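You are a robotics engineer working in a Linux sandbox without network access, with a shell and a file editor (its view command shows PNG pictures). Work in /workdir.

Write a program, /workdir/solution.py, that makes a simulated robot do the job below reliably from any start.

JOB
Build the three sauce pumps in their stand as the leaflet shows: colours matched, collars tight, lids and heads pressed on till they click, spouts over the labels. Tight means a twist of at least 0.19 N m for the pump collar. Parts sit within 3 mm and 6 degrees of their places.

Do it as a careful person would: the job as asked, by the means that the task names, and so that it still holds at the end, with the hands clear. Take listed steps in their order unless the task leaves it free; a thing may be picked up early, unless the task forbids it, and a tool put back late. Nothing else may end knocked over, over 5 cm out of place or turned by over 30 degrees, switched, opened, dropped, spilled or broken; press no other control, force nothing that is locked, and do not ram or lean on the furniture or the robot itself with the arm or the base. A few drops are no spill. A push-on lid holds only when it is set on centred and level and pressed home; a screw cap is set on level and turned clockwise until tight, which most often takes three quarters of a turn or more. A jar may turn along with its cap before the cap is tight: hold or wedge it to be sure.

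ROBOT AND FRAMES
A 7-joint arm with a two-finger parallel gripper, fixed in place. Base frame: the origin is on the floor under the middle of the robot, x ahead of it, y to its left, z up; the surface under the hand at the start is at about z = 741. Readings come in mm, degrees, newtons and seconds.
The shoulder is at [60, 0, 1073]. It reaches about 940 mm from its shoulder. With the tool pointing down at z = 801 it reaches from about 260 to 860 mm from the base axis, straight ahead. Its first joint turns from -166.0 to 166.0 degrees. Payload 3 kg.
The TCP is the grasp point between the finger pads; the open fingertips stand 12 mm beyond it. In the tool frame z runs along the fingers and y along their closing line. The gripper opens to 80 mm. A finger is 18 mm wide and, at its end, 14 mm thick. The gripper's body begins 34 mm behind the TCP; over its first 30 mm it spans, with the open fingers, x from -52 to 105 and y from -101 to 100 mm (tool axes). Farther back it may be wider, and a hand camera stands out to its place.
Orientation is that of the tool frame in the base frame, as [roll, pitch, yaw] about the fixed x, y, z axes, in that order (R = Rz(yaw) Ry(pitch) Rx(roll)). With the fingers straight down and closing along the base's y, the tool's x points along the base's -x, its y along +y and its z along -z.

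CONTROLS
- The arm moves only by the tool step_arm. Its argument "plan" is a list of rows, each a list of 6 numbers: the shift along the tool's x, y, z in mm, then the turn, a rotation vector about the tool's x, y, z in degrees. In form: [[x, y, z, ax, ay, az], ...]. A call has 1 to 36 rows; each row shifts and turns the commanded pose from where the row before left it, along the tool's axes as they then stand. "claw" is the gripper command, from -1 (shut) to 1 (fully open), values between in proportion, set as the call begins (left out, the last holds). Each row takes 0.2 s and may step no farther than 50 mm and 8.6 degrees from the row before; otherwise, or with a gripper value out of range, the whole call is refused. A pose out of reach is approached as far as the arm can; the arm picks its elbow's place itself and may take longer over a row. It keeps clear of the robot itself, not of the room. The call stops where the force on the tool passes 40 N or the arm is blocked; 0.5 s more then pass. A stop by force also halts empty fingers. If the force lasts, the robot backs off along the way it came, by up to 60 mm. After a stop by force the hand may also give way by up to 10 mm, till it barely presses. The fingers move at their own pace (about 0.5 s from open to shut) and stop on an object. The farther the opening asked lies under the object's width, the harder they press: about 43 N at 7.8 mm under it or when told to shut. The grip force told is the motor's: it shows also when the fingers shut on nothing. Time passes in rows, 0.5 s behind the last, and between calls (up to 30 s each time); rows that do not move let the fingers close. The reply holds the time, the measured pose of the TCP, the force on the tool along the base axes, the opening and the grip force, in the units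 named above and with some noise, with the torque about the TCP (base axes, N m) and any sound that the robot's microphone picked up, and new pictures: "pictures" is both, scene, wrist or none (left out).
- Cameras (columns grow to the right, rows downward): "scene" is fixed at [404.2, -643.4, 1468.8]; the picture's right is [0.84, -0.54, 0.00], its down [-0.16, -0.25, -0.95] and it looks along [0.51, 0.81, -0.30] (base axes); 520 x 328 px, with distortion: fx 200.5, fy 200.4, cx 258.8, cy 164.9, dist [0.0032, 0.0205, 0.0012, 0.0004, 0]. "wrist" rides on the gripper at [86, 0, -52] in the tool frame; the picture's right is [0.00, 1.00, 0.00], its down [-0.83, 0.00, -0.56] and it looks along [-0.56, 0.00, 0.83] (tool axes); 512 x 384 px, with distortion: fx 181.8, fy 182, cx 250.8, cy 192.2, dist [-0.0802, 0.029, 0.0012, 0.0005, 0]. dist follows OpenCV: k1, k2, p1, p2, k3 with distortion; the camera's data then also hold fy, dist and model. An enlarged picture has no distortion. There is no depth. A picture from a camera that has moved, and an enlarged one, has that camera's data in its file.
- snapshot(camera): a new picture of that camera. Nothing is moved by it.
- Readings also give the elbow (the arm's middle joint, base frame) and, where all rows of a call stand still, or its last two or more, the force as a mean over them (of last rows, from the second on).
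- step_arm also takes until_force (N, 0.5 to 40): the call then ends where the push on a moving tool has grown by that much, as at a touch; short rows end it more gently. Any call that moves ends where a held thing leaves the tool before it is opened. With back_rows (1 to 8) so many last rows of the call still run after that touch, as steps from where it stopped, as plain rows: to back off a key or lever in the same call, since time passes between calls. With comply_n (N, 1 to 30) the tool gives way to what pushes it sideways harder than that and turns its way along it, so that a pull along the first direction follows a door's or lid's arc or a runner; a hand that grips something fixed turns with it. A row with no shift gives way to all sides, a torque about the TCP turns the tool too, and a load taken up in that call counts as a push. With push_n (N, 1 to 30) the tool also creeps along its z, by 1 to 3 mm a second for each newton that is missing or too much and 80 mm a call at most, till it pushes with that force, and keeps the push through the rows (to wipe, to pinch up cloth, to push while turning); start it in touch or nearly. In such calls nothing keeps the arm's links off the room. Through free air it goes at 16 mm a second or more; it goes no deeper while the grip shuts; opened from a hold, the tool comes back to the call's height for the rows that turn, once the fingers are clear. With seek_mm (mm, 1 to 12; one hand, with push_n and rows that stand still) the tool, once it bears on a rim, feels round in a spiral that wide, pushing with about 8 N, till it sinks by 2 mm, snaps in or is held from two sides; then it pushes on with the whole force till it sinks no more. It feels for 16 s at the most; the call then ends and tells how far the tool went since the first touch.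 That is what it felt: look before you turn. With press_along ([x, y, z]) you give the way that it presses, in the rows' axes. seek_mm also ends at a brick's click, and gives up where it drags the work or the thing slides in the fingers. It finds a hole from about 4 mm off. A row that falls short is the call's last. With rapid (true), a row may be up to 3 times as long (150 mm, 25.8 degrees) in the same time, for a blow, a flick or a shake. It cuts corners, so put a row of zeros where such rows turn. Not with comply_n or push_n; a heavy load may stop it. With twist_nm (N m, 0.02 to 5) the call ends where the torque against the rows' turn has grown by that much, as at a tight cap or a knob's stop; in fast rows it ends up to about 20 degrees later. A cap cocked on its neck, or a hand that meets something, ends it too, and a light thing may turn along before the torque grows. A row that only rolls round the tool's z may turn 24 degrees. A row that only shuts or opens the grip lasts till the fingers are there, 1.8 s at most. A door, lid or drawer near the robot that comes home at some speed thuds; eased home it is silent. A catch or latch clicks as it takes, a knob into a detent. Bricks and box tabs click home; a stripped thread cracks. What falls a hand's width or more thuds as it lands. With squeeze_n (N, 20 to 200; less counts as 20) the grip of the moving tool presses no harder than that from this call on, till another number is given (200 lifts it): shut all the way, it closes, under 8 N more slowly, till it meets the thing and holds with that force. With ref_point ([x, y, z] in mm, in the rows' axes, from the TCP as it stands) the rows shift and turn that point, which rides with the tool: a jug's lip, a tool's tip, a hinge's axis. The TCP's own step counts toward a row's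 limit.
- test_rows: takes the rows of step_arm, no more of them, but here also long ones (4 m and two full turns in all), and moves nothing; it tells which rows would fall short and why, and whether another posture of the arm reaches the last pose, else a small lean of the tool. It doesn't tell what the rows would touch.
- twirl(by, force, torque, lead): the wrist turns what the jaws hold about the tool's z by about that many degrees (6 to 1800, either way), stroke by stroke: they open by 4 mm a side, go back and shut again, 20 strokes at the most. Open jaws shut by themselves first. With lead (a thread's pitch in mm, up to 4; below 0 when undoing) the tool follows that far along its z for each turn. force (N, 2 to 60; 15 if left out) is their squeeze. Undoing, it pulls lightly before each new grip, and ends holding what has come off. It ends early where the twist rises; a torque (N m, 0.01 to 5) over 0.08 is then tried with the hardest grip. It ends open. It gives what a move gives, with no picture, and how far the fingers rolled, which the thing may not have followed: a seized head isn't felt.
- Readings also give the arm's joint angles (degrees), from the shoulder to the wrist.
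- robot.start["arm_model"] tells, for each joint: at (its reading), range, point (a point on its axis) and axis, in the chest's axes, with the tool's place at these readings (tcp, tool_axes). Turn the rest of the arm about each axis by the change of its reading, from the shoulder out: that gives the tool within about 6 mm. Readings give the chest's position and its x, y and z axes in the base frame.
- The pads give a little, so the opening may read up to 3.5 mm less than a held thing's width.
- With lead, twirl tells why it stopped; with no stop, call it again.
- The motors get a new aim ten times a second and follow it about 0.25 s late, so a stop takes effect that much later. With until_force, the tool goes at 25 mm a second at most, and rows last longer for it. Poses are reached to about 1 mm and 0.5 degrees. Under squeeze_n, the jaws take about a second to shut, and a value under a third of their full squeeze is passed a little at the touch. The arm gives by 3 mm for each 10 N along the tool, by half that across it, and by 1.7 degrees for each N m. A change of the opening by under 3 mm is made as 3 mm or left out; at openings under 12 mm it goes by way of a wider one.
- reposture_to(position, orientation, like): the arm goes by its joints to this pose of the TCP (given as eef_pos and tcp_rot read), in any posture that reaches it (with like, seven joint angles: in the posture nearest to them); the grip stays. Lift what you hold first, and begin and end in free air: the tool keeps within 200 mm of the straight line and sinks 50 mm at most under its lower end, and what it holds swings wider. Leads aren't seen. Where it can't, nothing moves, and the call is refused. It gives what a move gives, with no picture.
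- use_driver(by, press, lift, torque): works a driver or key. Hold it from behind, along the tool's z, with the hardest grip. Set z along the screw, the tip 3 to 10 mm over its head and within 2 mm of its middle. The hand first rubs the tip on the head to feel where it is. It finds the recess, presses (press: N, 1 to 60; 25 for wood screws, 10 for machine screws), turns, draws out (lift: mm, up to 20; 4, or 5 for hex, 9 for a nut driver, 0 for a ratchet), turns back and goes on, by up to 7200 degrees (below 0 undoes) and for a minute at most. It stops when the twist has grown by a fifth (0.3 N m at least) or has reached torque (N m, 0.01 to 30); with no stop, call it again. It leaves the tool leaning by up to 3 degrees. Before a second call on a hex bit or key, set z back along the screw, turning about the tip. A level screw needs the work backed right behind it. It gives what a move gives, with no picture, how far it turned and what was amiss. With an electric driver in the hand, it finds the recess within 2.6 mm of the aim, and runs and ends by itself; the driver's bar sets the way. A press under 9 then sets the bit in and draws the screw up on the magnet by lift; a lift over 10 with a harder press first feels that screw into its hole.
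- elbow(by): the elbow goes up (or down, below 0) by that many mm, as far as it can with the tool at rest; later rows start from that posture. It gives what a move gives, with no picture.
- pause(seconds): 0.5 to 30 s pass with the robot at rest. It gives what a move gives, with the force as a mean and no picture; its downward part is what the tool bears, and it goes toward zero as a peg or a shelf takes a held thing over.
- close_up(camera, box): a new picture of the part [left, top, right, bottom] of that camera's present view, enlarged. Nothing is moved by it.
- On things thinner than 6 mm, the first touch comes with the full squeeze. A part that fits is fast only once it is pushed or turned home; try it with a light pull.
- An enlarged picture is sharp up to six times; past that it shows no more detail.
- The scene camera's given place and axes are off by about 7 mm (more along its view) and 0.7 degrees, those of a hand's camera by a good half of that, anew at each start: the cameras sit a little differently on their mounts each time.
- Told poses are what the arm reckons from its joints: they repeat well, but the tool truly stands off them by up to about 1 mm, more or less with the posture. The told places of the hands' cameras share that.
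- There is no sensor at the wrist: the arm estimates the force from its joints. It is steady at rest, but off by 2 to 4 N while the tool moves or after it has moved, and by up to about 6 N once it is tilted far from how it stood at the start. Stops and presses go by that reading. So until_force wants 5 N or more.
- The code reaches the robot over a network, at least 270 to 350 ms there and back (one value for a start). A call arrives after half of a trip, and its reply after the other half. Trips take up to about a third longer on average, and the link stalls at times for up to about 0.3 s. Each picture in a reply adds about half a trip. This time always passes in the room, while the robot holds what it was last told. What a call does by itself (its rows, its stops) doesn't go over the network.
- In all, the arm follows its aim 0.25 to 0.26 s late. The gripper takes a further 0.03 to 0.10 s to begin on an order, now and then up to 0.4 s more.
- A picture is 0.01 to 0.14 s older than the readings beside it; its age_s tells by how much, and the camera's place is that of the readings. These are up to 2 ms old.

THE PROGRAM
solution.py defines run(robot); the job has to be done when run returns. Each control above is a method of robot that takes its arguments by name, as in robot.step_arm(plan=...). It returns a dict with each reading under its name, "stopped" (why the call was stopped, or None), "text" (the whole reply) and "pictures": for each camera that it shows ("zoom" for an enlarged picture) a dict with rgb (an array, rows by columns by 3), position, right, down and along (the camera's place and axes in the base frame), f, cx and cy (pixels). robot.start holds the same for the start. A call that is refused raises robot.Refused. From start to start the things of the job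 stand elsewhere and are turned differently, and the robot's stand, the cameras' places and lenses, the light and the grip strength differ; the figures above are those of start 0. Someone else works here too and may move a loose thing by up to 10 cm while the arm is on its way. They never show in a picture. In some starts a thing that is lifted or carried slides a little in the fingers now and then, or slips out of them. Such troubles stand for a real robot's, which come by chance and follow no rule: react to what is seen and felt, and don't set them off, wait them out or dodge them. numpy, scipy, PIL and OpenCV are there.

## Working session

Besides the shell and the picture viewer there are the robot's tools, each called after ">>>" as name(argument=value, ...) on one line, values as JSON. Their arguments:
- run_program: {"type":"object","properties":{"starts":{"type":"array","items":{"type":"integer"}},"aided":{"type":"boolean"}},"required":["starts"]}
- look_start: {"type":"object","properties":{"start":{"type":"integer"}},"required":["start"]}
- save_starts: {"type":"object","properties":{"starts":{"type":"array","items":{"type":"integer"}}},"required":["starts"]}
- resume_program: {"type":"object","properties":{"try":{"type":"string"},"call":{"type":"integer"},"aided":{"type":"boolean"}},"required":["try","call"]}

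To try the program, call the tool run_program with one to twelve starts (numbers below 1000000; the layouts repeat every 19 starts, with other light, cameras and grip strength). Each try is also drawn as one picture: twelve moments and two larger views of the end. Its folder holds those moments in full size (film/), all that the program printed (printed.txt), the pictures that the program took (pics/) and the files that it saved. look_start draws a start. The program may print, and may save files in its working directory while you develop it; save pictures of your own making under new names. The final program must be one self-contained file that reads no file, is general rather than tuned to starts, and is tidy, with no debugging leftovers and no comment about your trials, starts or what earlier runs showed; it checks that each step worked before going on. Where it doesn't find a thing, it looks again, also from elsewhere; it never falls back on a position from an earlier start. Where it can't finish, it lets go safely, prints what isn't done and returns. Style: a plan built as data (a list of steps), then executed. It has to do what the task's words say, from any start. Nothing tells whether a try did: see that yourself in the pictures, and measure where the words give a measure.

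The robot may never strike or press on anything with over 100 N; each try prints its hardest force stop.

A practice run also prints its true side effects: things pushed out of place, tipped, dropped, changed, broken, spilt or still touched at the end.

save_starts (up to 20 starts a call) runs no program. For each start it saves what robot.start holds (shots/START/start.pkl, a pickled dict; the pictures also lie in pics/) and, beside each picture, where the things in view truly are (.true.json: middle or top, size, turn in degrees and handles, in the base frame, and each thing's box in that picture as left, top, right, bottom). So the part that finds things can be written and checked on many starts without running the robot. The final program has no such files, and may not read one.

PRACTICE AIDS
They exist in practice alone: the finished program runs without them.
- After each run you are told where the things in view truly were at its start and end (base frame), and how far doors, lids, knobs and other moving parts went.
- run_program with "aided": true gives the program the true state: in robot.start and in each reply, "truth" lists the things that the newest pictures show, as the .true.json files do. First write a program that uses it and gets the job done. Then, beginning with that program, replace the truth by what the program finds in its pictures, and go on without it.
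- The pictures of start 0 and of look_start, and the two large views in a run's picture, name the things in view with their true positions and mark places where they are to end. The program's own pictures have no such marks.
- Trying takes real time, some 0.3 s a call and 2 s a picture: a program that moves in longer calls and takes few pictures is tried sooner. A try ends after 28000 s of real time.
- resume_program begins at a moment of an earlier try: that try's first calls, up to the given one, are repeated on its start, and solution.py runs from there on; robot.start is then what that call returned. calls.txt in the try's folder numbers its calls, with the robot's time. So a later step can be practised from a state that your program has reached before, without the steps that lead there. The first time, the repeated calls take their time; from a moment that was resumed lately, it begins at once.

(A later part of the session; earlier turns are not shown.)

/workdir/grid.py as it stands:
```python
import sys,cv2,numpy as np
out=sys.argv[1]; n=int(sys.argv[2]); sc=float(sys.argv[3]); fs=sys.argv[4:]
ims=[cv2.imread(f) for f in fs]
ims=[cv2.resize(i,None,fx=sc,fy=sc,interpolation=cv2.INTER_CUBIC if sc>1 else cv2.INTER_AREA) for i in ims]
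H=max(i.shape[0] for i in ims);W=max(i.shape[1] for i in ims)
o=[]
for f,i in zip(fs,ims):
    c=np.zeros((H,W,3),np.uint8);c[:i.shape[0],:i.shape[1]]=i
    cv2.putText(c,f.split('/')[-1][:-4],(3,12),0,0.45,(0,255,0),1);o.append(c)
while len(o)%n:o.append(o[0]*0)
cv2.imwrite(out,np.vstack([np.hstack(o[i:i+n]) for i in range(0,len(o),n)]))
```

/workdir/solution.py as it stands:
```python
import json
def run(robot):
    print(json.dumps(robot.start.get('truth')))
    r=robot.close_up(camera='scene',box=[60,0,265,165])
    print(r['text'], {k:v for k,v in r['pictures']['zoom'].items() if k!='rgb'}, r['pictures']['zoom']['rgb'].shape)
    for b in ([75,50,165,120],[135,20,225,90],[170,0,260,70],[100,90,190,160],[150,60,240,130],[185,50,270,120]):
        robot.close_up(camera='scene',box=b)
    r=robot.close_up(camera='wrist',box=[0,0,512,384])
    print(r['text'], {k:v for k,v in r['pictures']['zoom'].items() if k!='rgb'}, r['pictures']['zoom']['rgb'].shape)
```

View /workdir/v/a.png

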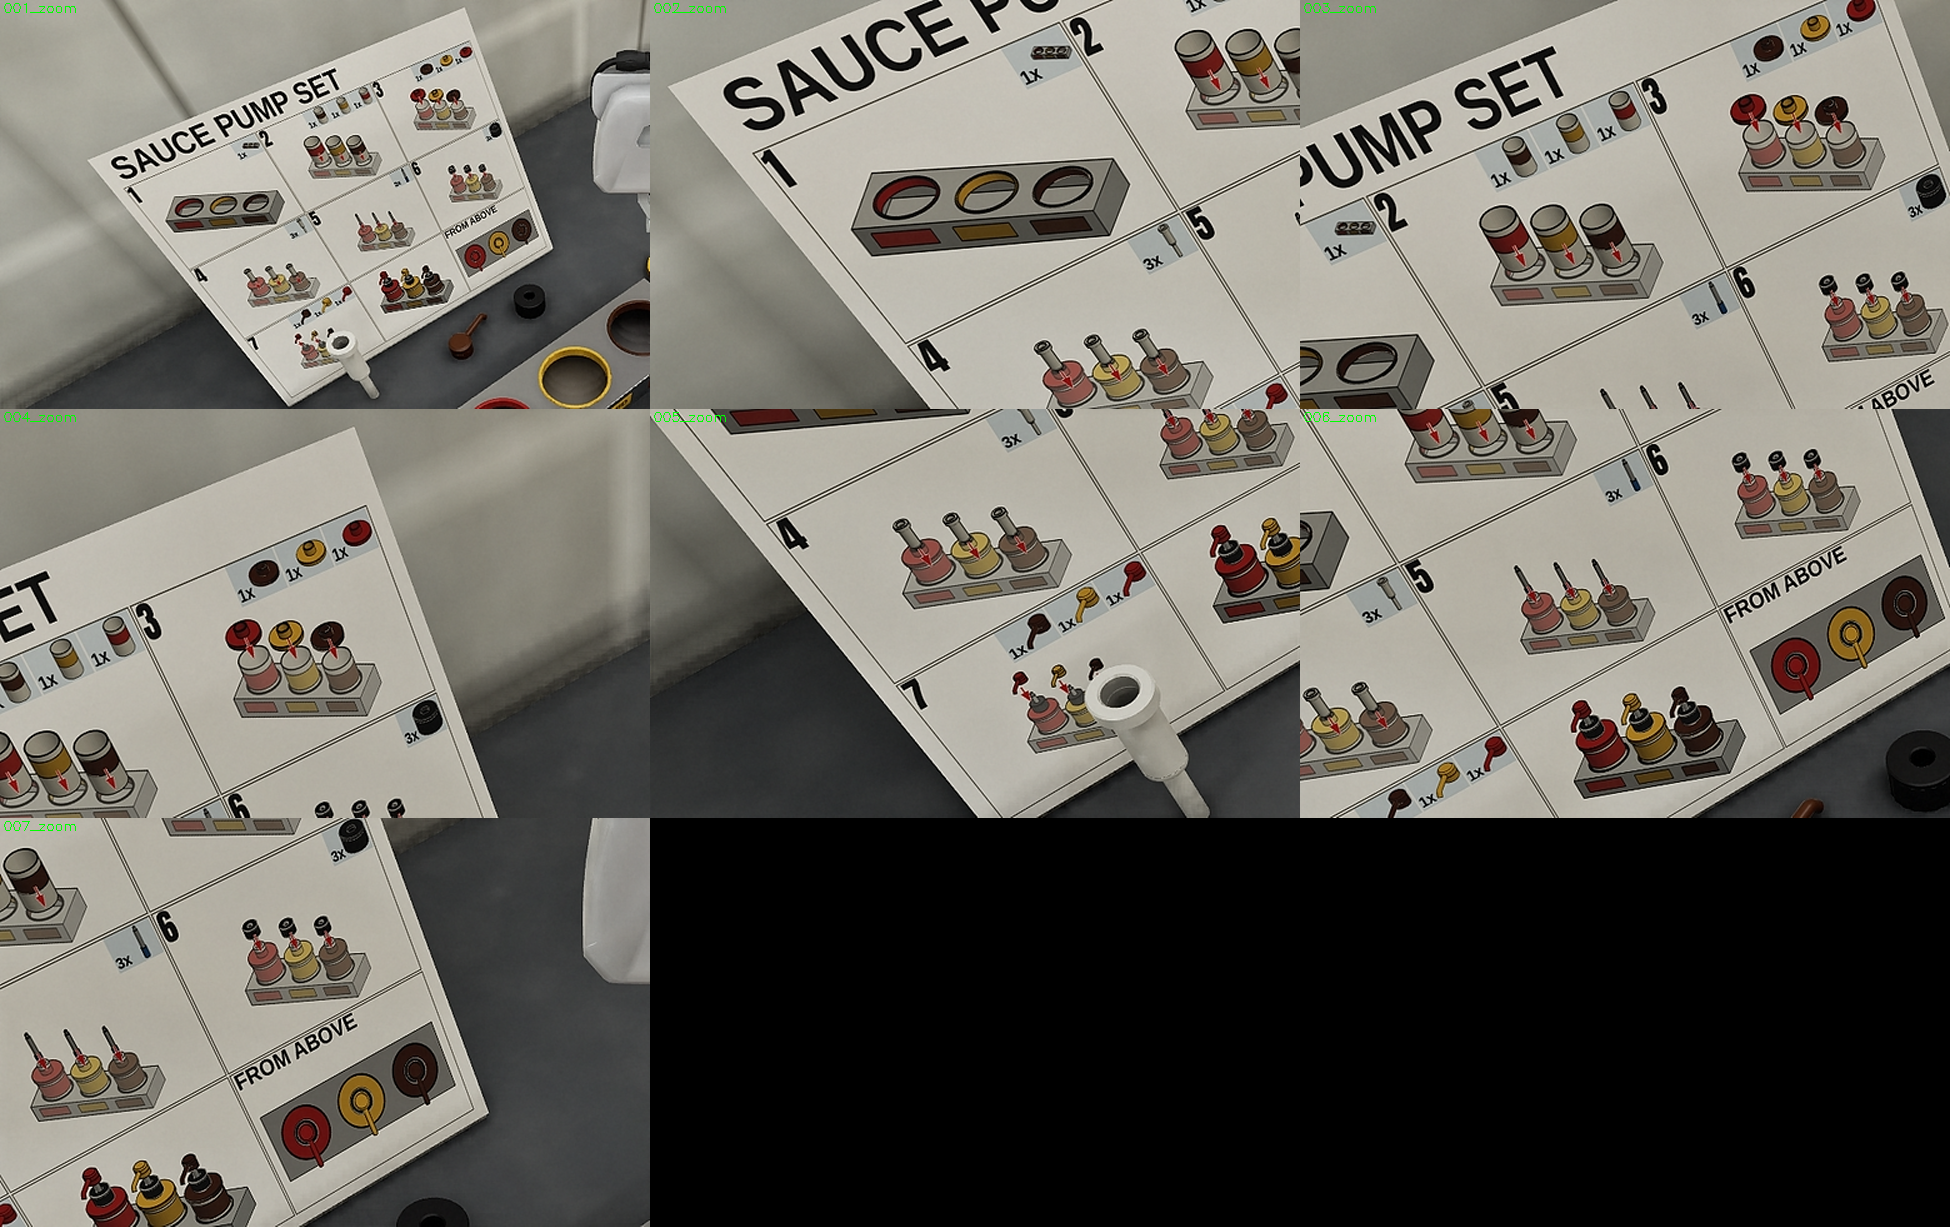

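View /workdir/runs/003_start6/film.png

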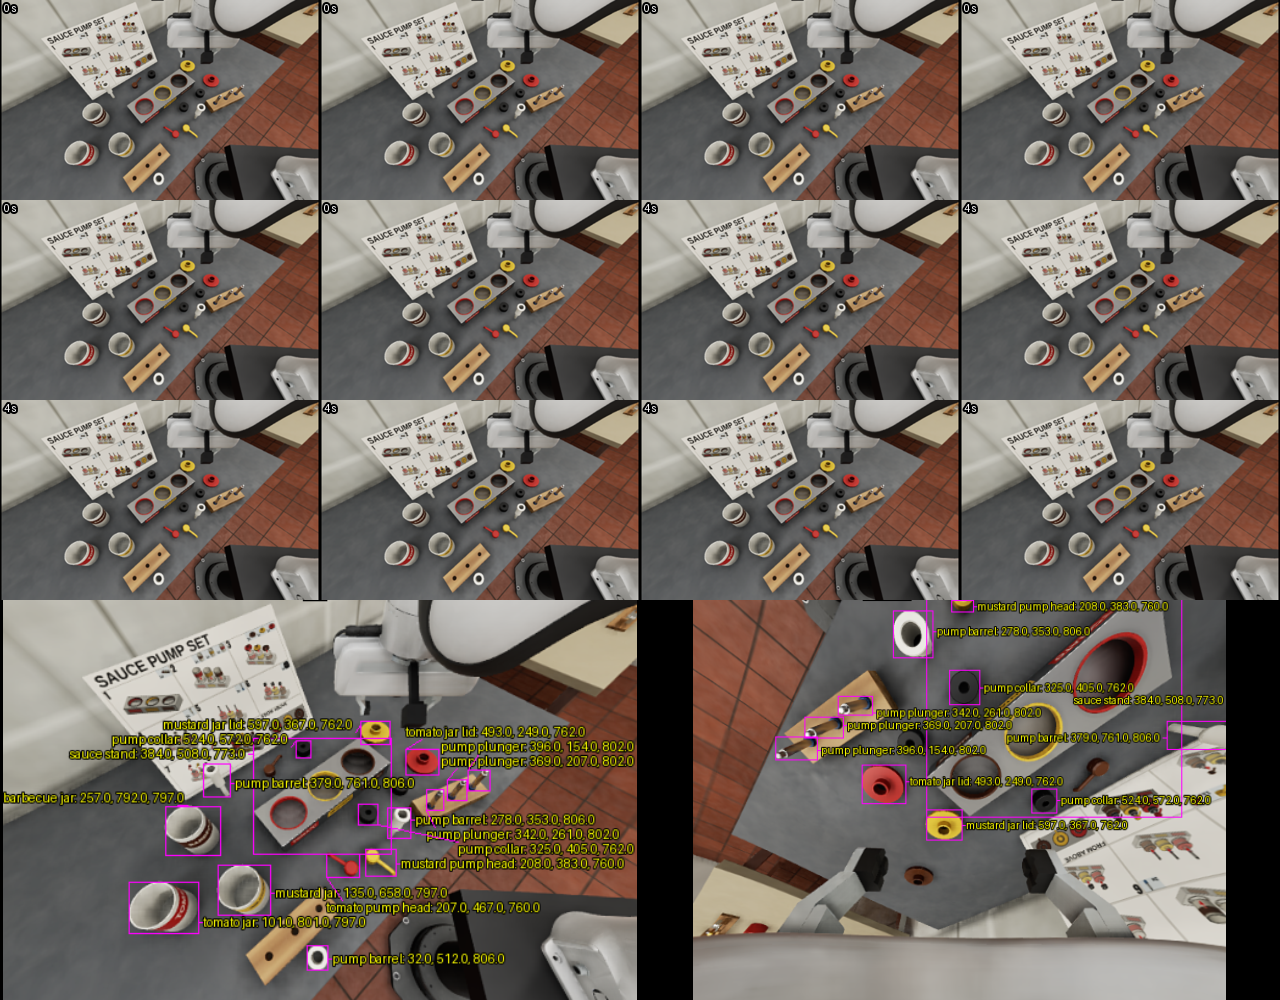

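```bash
cd /workdir && python3 - <<'E'
import json,pickle,numpy as np,cv2
tiles=[]
for s in range(19):
    d=pickle.load(open(f'/workdir/shots/{s}/start.pkl','rb'))
    T=json.load(open(f'/workdir/shots/{s}/pics/000_scene.true.json'))['things']
    rr={}
    for t in T:
        n=t['name'].split()[-1]
        rr.setdefault(n,[]).append((int(np.hypot(*t['centre'][:2])),int(np.hypot(t['centre'][0]-60,t['centre'][1])),int(np.degrees(np.arctan2(t['centre'][1],t['centre'][0]-60)))))
    print(s,{k:[x[1:] for x in v] for k,v in rr.items()})
E
```

```text
0 {'stand': [(681, 48)], 'jar': [(757, 88), (845, 72), (722, 76)], 'barrel': [(562, 90), (643, 79), (400, 67)], 'plunger': [(412, 36), (433, 28), (462, 21)], 'lid': [(601, 5), (617, 20)], 'collar': [(743, 67), (543, 54)], 'head': [(544, 36), (732, 23)]}
1 {'stand': [(698, 46)], 'jar': [(869, 73), (625, 71), (660, 80)], 'barrel': [(446, 74), (449, 49), (768, 64)], 'plunger': [(497, 21), (512, 15), (533, 9)], 'lid': [(629, 2), (728, 24)], 'collar': [(524, 51), (600, 22)], 'head': [(450, 37), (565, 62)]}
2 {'stand': [(686, 49)], 'jar': [(791, 85), (680, 94), (792, 74)], 'barrel': [(422, 85), (399, 72), (664, 86)], 'plunger': [(427, 26), (445, 19), (469, 12)], 'lid': [(546, 24), (380, 41)], 'collar': [(572, 63), (660, 72)], 'head': [(431, 58), (516, 36)]}
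3 {'stand': [(615, 13)], 'jar': [(819, 49), (584, 36), (739, 34)], 'barrel': [(597, 50), (654, 56), (689, 51)], 'plunger': [(355, -1), (359, -11), (373, -20)], 'lid': [(487, -18), (613, -11)], 'collar': [(431, -5), (486, 23)], 'head': [(379, 16), (273, -2)]}
4 {'stand': [(558, 59)], 'jar': [(687, 94), (585, 85), (845, 83)], 'barrel': [(495, 78), (444, 97), (427, 70)], 'plunger': [(348, 36), (357, 27), (374, 18)], 'lid': [(461, 29), (588, 31)], 'collar': [(689, 52), (437, 46)], 'head': [(679, 57), (501, 13)]}
5 {'stand': [(652, 45)], 'jar': [(780, 77), (586, 62), (851, 66)], 'barrel': [(719, 83), (414, 60), (443, 69)], 'plunger': [(437, 24), (465, 18), (498, 12)], 'lid': [(567, 21), (723, 25)], 'collar': [(777, 40), (823, 56)], 'head': [(532, 48), (538, 0)]}
6 {'stand': [(602, 57)], 'jar': [(802, 87), (662, 83), (816, 76)], 'barrel': [(414, 58), (825, 67), (512, 93)], 'plunger': [(384, 42), (371, 33), (369, 24)], 'lid': [(499, 29), (650, 34)], 'collar': [(736, 50), (483, 56)], 'head': [(489, 72), (410, 68)]}
7 {'stand': [(583, 40)], 'jar': [(552, 76), (756, 78), (622, 65)], 'barrel': [(309, 50), (759, 63), (416, 60)], 'plunger': [(440, 11), (476, 5), (518, 0)], 'lid': [(562, 11), (818, 23)], 'collar': [(687, 44), (438, 49)], 'head': [(513, 66), (350, 31)]}
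8 {'stand': [(598, 55)], 'jar': [(753, 91), (621, 87), (686, 79)], 'barrel': [(460, 61), (773, 65), (826, 75)], 'plunger': [(423, 26), (435, 19), (455, 11)], 'lid': [(561, 25), (756, 34)], 'collar': [(712, 53), (511, 37)], 'head': [(368, 68), (417, 41)]}
9 {'stand': [(656, 42)], 'jar': [(811, 57), (761, 70), (778, 45)], 'barrel': [(490, 74), (682, 81), (599, 65)], 'plunger': [(464, 27), (480, 20), (503, 14)], 'lid': [(593, 16), (736, 22)], 'collar': [(759, 37), (472, 51)], 'head': [(401, 50), (441, 37)]}
10 {'stand': [(596, 28)], 'jar': [(909, 57), (653, 53), (835, 40)], 'barrel': [(554, 47), (531, 64), (748, 67)], 'plunger': [(289, 18), (288, 6), (300, -5)], 'lid': [(344, -23), (448, -6)], 'collar': [(458, 31), (529, 38)], 'head': [(405, 44), (433, 22)]}
11 {'stand': [(653, 49)], 'jar': [(846, 80), (667, 93), (697, 71)], 'barrel': [(663, 84), (626, 76), (780, 68)], 'plunger': [(472, 33), (497, 26), (527, 20)], 'lid': [(643, 21), (782, 28)], 'collar': [(567, 67), (502, 55)], 'head': [(545, 42), (418, 48)]}
12 {'stand': [(650, 45)], 'jar': [(649, 84), (629, 71), (788, 58)], 'barrel': [(725, 71), (466, 85), (808, 69)], 'plunger': [(541, 24), (572, 19), (608, 14)], 'lid': [(685, 22), (827, 24)], 'collar': [(526, 40), (548, 63)], 'head': [(492, 53), (787, 44)]}
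13 {'stand': [(724, 50)], 'jar': [(734, 86), (668, 75), (817, 69)], 'barrel': [(625, 67), (612, 62), (519, 87)], 'plunger': [(475, 27), (492, 20), (516, 14)], 'lid': [(595, 8), (730, 29)], 'collar': [(452, 43), (561, 54)], 'head': [(561, 37), (735, 14)]}
14 {'stand': [(618, 45)], 'jar': [(758, 82), (666, 91), (670, 69)], 'barrel': [(611, 84), (421, 79), (809, 63)], 'plunger': [(489, 23), (519, 17), (555, 12)], 'lid': [(658, 0), (708, 22)], 'collar': [(765, 44), (764, 50)], 'head': [(496, 50), (483, 10)]}
15 {'stand': [(678, 45)], 'jar': [(908, 68), (729, 73), (808, 50)], 'barrel': [(602, 65), (726, 84), (655, 68)], 'plunger': [(449, 25), (482, 19), (519, 14)], 'lid': [(629, 15), (707, 26)], 'collar': [(578, 53), (523, 38)], 'head': [(435, 53), (589, 26)]}
16 {'stand': [(652, 50)], 'jar': [(867, 78), (714, 93), (725, 73)], 'barrel': [(803, 69), (446, 67), (758, 84)], 'plunger': [(416, 25), (453, 19), (494, 14)], 'lid': [(593, 22), (734, 27)], 'collar': [(776, 45), (797, 51)], 'head': [(427, 58), (425, 48)]}
17 {'stand': [(609, 76)], 'jar': [(812, 104), (767, 95), (858, 89)], 'barrel': [(662, 96), (485, 94), (445, 61)], 'plunger': [(346, 62), (339, 52), (342, 42)], 'lid': [(470, 46), (733, 49)], 'collar': [(394, 86), (548, 55)], 'head': [(532, 86), (293, 75)]}
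18 {'stand': [(620, 9)], 'jar': [(851, 37), (622, 32), (790, 25)], 'barrel': [(636, 51), (705, 43), (604, 57)], 'plunger': [(427, -6), (448, -14), (477, -20)], 'lid': [(639, -24), (788, -5)], 'collar': [(445, 25), (626, -14)], 'head': [(765, 8), (406, 7)]}
```

```bash
mkdir -p /workdir/dev && cd /workdir && cat > dev/lib0.py <<'E'
import json, pickle, time
import numpy as np, cv2
from scipy.spatial.transform import Rotation as Rot
def Rz(a): return Rot.from_euler('z',a,degrees=True).as_matrix()
def Ry(a): return Rot.from_euler('y',a,degrees=True).as_matrix()
def Rx(a): return Rot.from_euler('x',a,degrees=True).as_matrix()
DOWN=np.diag([-1.,1,-1])
def toolR(psi,pitch=0,roll=0):
    # psi: azimuth that the camera looks to; pitch>0: fingers lean toward psi
    return Rz(psi)@Ry(-pitch)@Rx(roll)@DOWN
class A:
    def __init__(s,robot):
        s.r=robot; s.log=[]; s.take(robot.start); s.pics=[]
        s.cam0=None
    def take(s,r):
        if 'eef_pos' in r:
            s.last=r; s.p=np.array(r['eef_pos'],float); s.R=Rot.from_euler('xyz',r['tcp_rot'],degrees=True).as_matrix()
        if 'truth' in r and r['truth']: s.truth=r['truth']
        return r
    def rows(s,p,R,step=45,turn=8,p0=None,R0=None):
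        p0=s.p if p0 is None else p0; R0=s.R if R0 is None else R0
        d=np.array(p,float)-p0; rv=Rot.from_matrix(R0.T@R).as_rotvec(degrees=True)
        n=max(1,int(np.ceil(max(np.linalg.norm(d)/step,np.linalg.norm(rv)/turn))))
        out=[];Rc=R0
        for i in range(n):
            out.append([*map(float,Rc.T@d/n),*map(float,rv/n)]); Rc=Rc@Rot.from_rotvec(rv/n,degrees=True).as_matrix()
        return out
    def go(s,p,R=None,step=45,turn=8,v=False,still=0,**k):
        R=s.R if R is None else R
        rows=s.rows(p,R,step,turn)+[[0]*6]*still
        for i in range(0,len(rows),36):
            r=s.take(s.r.step_arm(plan=rows[i:i+36],**k))
            if r['stopped']: break
        e=s.p-np.array(p)
        print('go',np.round(p,1),'err',np.round(e,1),np.round(Rot.from_matrix(R.T@s.R).as_rotvec(degrees=True),1),s.brief(r),k)
        if v: print(r['text'])
        return r
    def brief(s,r):
        ex={k:v for k,v in r.items() if k not in('stopped','text','clock','eef_pos','tcp_rot','ft_force','ft_torque','finger_gap','gripper_force','joint angles','elbow','chest position','chest axes','pictures','truth')}
        return f"t={r['clock']} p={r['eef_pos']} F={r['ft_force']} T={r['ft_torque']} gap={r['finger_gap']} gf={r['gripper_force']} stop={r['stopped']} {ex}"
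    def step(s,plan,**k):
        r=s.take(s.r.step_arm(plan=plan,**k)); print('step',k,s.brief(r)); return r
    def grip(s,mm,n=1,**k):
        return s.step([[0]*6]*n,claw=mm/40-1,**k)
    def snap(s,cam='wrist',tag=None):
        r=s.take(s.r.snapshot(camera=cam)); c=r['pictures'][cam]
        if cam=='wrist': s.cam0=(c,s.p.copy(),s.R.copy())
        else: s.scene=c
        s.pics.append(dict(c,tag=tag,p=s.p.copy(),R=s.R.copy(),q=s.last['joint angles'],truth=r.get('truth'),cam=cam)); return c
    def zoom(s,P,size,cam='wrist',tag=None):
        if cam=='wrist':
            if s.cam0 is None: s.snap()
            c,p0,R0=s.cam0; M=s.R@R0.T
            pos=s.p+M@(c['position']-p0); ax=np.array([c['right'],c['down'],c['along']])@M.T
        else:
            if not hasattr(s,'scene'): s.snap('scene')
            c=s.scene; pos=c['position']; ax=np.array([c['right'],c['down'],c['along']])
        X=ax@(np.array(P,float)-pos); x=X[:2]/X[2]; r2=x@x; k=c['dist']; x=x*(1+k[0]*r2+k[1]*r2*r2)
        u=x[0]*c['f']+c['cx']; v=x[1]*c['fy']+c['cy']; H,W=c['rgb'].shape[:2]
        h=min(H/2,max(H/12,size/2*c['f']/X[2])); w=h*W/H
        u=np.clip(u,w,W-w); v=np.clip(v,h,H-h)
        box=[float(u-w),float(v-h),float(u+w),float(v+h)]
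        r=s.take(s.r.close_up(camera=cam,box=box)); z=r['pictures']['zoom']
        s.pics.append(dict(z,tag=tag,p=s.p.copy(),R=s.R.copy(),q=s.last['joint angles'],truth=r.get('truth'),cam=cam,box=box)); return z
    def save(s): pickle.dump(s.pics,open('pics.pkl','wb'))
    def T(s,name,i=0): return [t for t in s.truth if t['name']==name][i]
E
cat > dev/e1.py <<'E'
def run(robot):
    a=A(robot); T0=a.truth
    a.snap()
    def view(P,psi,pitch,dist,size):
        R=toolR(psi,pitch); al=R@np.array([-.30,0,.954]); 
        a.go(np.array(P)-al*dist-R@np.array([86,0,-52]),R); print(a.last['joint angles'])
        a.zoom(P,size)
    print(robot.test_rows(plan=a.rows([700,700,900],toolR(45)))['text'])
    print(robot.test_rows(plan=a.rows([400,400,900],toolR(45))))
    a.go([400,300,1020],toolR(30),v=True)
    view([493,249,762],30,0,260,90)
    view([369,207,800],27,30,260,130)
    view([278,353,806],50,30,260,130)
    view([278,353,850],50,-15,200,50)
    view([325,405,762],50,-15,290,60)
    view([207,467,760],58,30,290,70)
    view([207,467,760],58,-15,290,80)
    view([135,658,797],80,30,260,130)
    view([135,658,797],80,-15,290,110)
    view([384,508,773],42,30,300,110)
    a.snap()
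    view([384,508,773],42,-15,290,120)
    a.snap()
    view([493,249,762],30,35,300,80)
    a.zoom(a.p,300,'scene')
    print([t['name'] for t in a.truth])
    a.save()
E
cat dev/lib0.py dev/e1.py > solution.py
```

```text
(no output)
```

>>> run_program(starts=[6], aided=true)

```text
start 6: the program ran to its end; ended at 40 s after 32 calls; force stops 0; side effects: none; picture: runs/004_start6/film.png
truly, at the start (base frame, mm): sauce stand middle [384.0, 508.0, 773.0], turned -48.0 degrees; tomato jar middle [101.0, 801.0, 797.0], turned 29.0 degrees; pump barrel middle [278.0, 353.0, 806.0], turned -178.0 degrees; pump plunger middle [342.0, 261.0, 802.0], turned -63.0 degrees; mustard jar middle [135.0, 658.0, 797.0], turned 179.0 degrees; pump barrel middle [379.0, 761.0, 806.0], turned -67.0 degrees; pump plunger middle [369.0, 207.0, 802.0], turned -63.0 degrees; barbecue jar middle [257.0, 792.0, 797.0], turned -20.0 degrees; pump barrel middle [32.0, 512.0, 806.0], turned 167.0 degrees; pump plunger middle [396.0, 154.0, 802.0], turned -63.0 degrees; tomato jar lid middle [493.0, 249.0, 762.0], turned 136.0 degrees; pump collar middle [524.0, 572.0, 762.0], turned 119.0 degrees; tomato pump head middle [207.0, 467.0, 760.0], turned 148.0 degrees; mustard jar lid middle [597.0, 367.0, 762.0], turned 128.0 degrees; pump collar middle [325.0, 405.0, 762.0], turned -67.0 degrees; mustard pump head middle [208.0, 383.0, 760.0], turned -38.0 degrees
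truly, at the end (base frame, mm): sauce stand middle [384.0, 508.0, 773.0], turned -48.0 degrees; tomato jar middle [101.0, 801.0, 797.0], turned 29.0 degrees; pump barrel middle [278.0, 353.0, 806.0], turned -178.0 degrees; pump plunger middle [342.0, 261.0, 802.0], turned -63.0 degrees; mustard jar middle [135.0, 658.0, 797.0], turned 179.0 degrees; pump barrel middle [379.0, 761.0, 806.0], turned -67.0 degrees; pump plunger middle [369.0, 207.0, 802.0], turned -63.0 degrees; barbecue jar middle [257.0, 792.0, 797.0], turned -20.0 degrees; pump barrel middle [32.0, 512.0, 806.0], turned 167.0 degrees; pump plunger middle [396.0, 154.0, 802.0], turned -63.0 degrees; tomato jar lid middle [493.0, 249.0, 762.0], turned 136.0 degrees; pump collar middle [524.0, 572.0, 762.0], turned 119.0 degrees; tomato pump head middle [207.0, 467.0, 760.0], turned 148.0 degrees; mustard jar lid middle [597.0, 367.0, 762.0], turned 128.0 degrees; pump collar middle [325.0, 405.0, 762.0], turned -67.0 degrees; mustard pump head middle [208.0, 383.0, 760.0], turned -38.0 degrees
.0, -210.0]} {}
[136.0, 15.6, -81.9, 127.3, 17.5, 66.9, -6.9]
go [361.8 448.8 979.3] err [0.  0.7 0. ] [ 0.1  0.2 -0.2] t=14.6 p=[361.8, 449.5, 979.3] F=[-1.3, -2.0, -1.0] T=[0.13, -0.08, -0.01] gap=80.0 gf=0.1 stop=None {"joints allow a turn about the tool's z of": [150.0, -210.0]} {}
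[114.4, 27.6, -65.2, 112.0, 25.5, 73.9, -12.8]
go [147.  371.  954.1] err [-0.7 -0.9 -0.8] [-0.   0.1  0.2] t=17.6 p=[146.3, 370.1, 953.3] F=[-1.3, 1.1, -0.7] T=[0.12, -0.28, -0.04] gap=80.0 gf=0.1 stop=None {"joints allow a turn about the tool's z of": [40.0, -290.0]} {}
[94.6, -23.9, -27.8, 167.3, -76.2, 15.3, 79.8]
go [237.3 515.5 977.3] err [-0.5  0.9  0.5] [ 0.1 -0.1  0. ] t=20.3 p=[236.8, 516.4, 977.8] F=[-1.0, 0.5, -0.5] T=[0.02, -0.01, 0.12] gap=80.0 gf=0.0 stop=None {"joints allow a turn about the tool's z of": [140.0, -210.0]} {}
[120.3, 22.3, -54.8, 112.0, 20.9, 71.6, -2.3]
go [119.2 568.3 970.8] err [ 1.3 -0.3  0.4] [ 0.1 -0.  -0.2] t=23.0 p=[120.5, 568.0, 971.2] F=[-3.0, 0.2, -0.4] T=[0.17, -0.46, -0.17] gap=80.0 gf=0.0 stop=None {"joints allow a turn about the tool's z of": [150.0, -230.0]} {}
[132.9, 7.8, -46.1, 140.8, 16.6, 4.3, -7.8]
go [ 144.9  714.3 1014.3] err [-1.6  1.   1. ] [-0.1 -0.2 -0.1] t=26.4 p=[143.3, 715.3, 1015.3] F=[-1.0, 0.7, -0.9] T=[-0.02, 0.08, -0.02] gap=80.0 gf=0.1 stop=None {"joints allow a turn about the tool's z of": [130.0, -210.0]} {}
[98.5, 54.5, -34.0, 46.7, 25.8, 99.4, -5.7]
go [294.4 427.3 973.8] err [-0.  -0.3 -0.4] [-0.1  0.2  0. ] t=30.3 p=[294.4, 427.0, 973.4] F=[-1.9, 0.7, -0.6] T=[-0.09, -0.25, -0.15] gap=80.0 gf=0.1 stop=None {"joints allow a turn about the tool's z of": [50.0, -290.0]} {}
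[111.8, -11.9, -55.6, 149.5, -65.8, 17.3, 72.7]
go [426.5 546.3 990.3] err [ 0.3 -0.1 -0.9] [0.2 0.1 0.3] t=33.7 p=[426.8, 546.2, 989.4] F=[0.6, -0.4, 0.0] T=[0.0, 0.03, 0.02] gap=80.0 gf=0.0 stop=None {"joints allow a turn about the tool's z of": [130.0, -220.0]} {}
[87.1, 41.3, -44.6, 80.0, 28.7, 85.7, -1.6]
go [373.8 180.2 951.6] err [ 1.   0.1 -0.1] [-0.2  0.  -0.1] t=38.4 p=[374.8, 180.3, 951.5] F=[-1.4, 2.1, -0.9] T=[-0.11, -0.23, -0.08] gap=80.0 gf=0.1 stop=None {"joints allow a turn about the tool's z of": [10.0, -360.0]} {}
[56.7, -26.6, -47.7, 167.1, -105.7, 6.2, 80.3]
['sauce stand', 'tomato jar', 'pump barrel', 'pump plunger', 'mustard jar', 'pump barrel', 'pump plunger', 'barbecue jar', 'pump barrel', 'pump plunger', 'tomato jar lid', 'pump collar', 'tomato pump head', 'mustard jar lid', 'pump collar', 'mustard pump head']
```

```bash
cd /workdir; head -c 3500 runs/004_start6/printed.txt; ls runs/004_start6/; python3 grid.py v/a.png 4 1 runs/004_start6/pics/*zoom.png
```

```text
would fall short: row 7, 8, 9, 10 (row 7: the arm is stretched; short by 17.0 mm and 2.0 degrees; no clear posture reaches the last pose from here)
{'stopped': None, 'text': 'every row is in reach', 'every row is in reach': '', 'truth': [{'name': 'sauce stand', 'centre': [384.0, 508.0, 773.0], 'size': [340.0, 112.0, 47.0], 'yaw': -48.0, 'tilt': 0, 'foot_top_z': [749.0, 796.0]}, {'name': 'tomato jar', 'centre': [101.0, 801.0, 797.0], 'size': [76.0, 76.0, 95.0], 'yaw': 29.0, 'tilt': 0, 'foot_top_z': [749.0, 844.0]}, {'name': 'pump barrel', 'centre': [278.0, 353.0, 806.0], 'size': [32.0, 32.0, 113.0], 'yaw': -178.0, 'tilt': 0, 'foot_top_z': [750.0, 863.0]}, {'name': 'pump plunger', 'centre': [342.0, 261.0, 802.0], 'size': [17.0, 17.0, 93.0], 'yaw': -63.0, 'tilt': 0, 'foot_top_z': [755.0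, 848.0]}, {'name': 'mustard jar', 'centre': [135.0, 658.0, 797.0], 'size': [76.0, 76.0, 95.0], 'yaw': 179.0, 'tilt': 0, 'foot_top_z': [749.0, 844.0]}, {'name': 'pump barrel', 'centre': [379.0, 761.0, 806.0], 'size': [32.0, 32.0, 113.0], 'yaw': -67.0, 'tilt': 0, 'foot_top_z': [750.0, 863.0]}, {'name': 'pump plunger', 'centre': [369.0, 207.0, 802.0], 'size': [17.0, 17.0, 93.0], 'yaw': -63.0, 'tilt': 0, 'foot_top_z': [755.0, 848.0]}, {'name': 'barbecue jar', 'centre': [257.0, 792.0, 797.0], 'size': [76.0, 76.0, 95.0], 'yaw': -20.0, 'tilt': 0, 'foot_top_z': [749.0, 844.0]}, {'name': 'pump barrel', 'centre': [32.0, 512.0, 806.0], 'size': [32.0, 32.0, 113.0], 'yaw': 167.0, 'tilt': 0, 'foot_top_z': [750.0, 863.0]}, {'name': 'pump plunger', 'centre': [396.0, 154.0, 802.0], 'size': [17.0, 17.0, 93.0], 'yaw': -63.0, 'tilt': 0, 'foot_top_z': [755.0, 848.0]}, {'name': 'tomato jar lid', 'centre': [493.0, 249.0, 762.0], 'size': [83.0, 83.0, 25.0], 'yaw': 136.0, 'tilt': 0, 'foot_top_z': [749.0, 774.0]}, {'name': 'pump collar', 'centre': [524.0, 572.0, 762.0], 'size': [42.0, 42.0, 25.0], 'yaw': 119.0, 'tilt': 0, 'foot_top_z': [749.0, 774.0]}, {'name': 'tomato pump head', 'centre': [207.0, 467.0, 760.0], 'size': [30.0, 76.0, 22.0], 'yaw': 148.0, 'tilt': 0, 'foot_top_z': [749.0, 771.0]}, {'name': 'mustard jar lid', 'centre': [597.0, 367.0, 762.0], 'size': [83.0, 83.0, 25.0], 'yaw': 128.0, 'tilt': 0, 'foot_top_z': [749.0, 774.0]}, {'name': 'pump collar', 'centre': [325.0, 405.0, 762.0], 'size': [42.0, 42.0, 25.0], 'yaw': -67.0, 'tilt': 0, 'foot_top_z': [749.0, 774.0]}, {'name': 'mustard pump head', 'centre': [208.0, 383.0, 760.0], 'size': [30.0, 76.0, 22.0], 'yaw': -38.0, 'tilt': 0, 'foot_top_z': [749.0, 771.0]}], 'pictures': {}}
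go [ 400  300 1020] err [-0.2 -0.7 -0.8] [-0.2 -0.2 -0.2] t=2.6 p=[399.8, 299.3, 1019.2] F=[-0.8, 0.6, -1.0] T=[-0.02, 0.03, 0.08] gap=80.0 gf=0.1 stop=None {"joints allow a turn about the tool's z of": [110.0, -230.0]} {}
clock: 2.6
eef_pos: [399.8, 299.3, 1019.2]
tcp_rot: [179.8, 0.2, -149.8]
ft_force: [-0.8, 0.6, -1.0]
ft_torque: [-0.02, 0.03, 0.08]
finger_gap: 80.0
gripper_force: 0.1
joint angles: [45.8, -12.6, -4.4, 140.9, -1.0, 51.4, 11.9]
elbow: [71.9, 3.9, 1399.0]
joints allow a turn about the tool's z of: [110.0, -230.0]
chest position: [-0.0, 0.2, 1073.1]
chest axes: [[1.0, 0.0, 0.0], [0.0, 1.0, 0.0], [0.0, 0.0, 1.0]]
go [499.9 253.  958. ] err [ 0.5 -0.8  1.3] [-0.2  0.1  0. ] t=4.1 p=[500.4, 252.2, 959.3] F=[-0.8, 1.7, -2.0] T=[-0.15, 0.02, -0.11] gap=80.0 gf=0.0 stop=None {"joints allow a turn about the tool's z of": [120.0, -200.0]} {}
[40.0, 2.2, -10.3, 133.9, 0.8, 44.0, -0.8]
go [287.8 165.6 973.8] err [49.  21.8 -3.9] [ 0.1  6.9 -0.7calls.txt
film
film.png
pics
pics.pkl
printed.txt
solution.py
```

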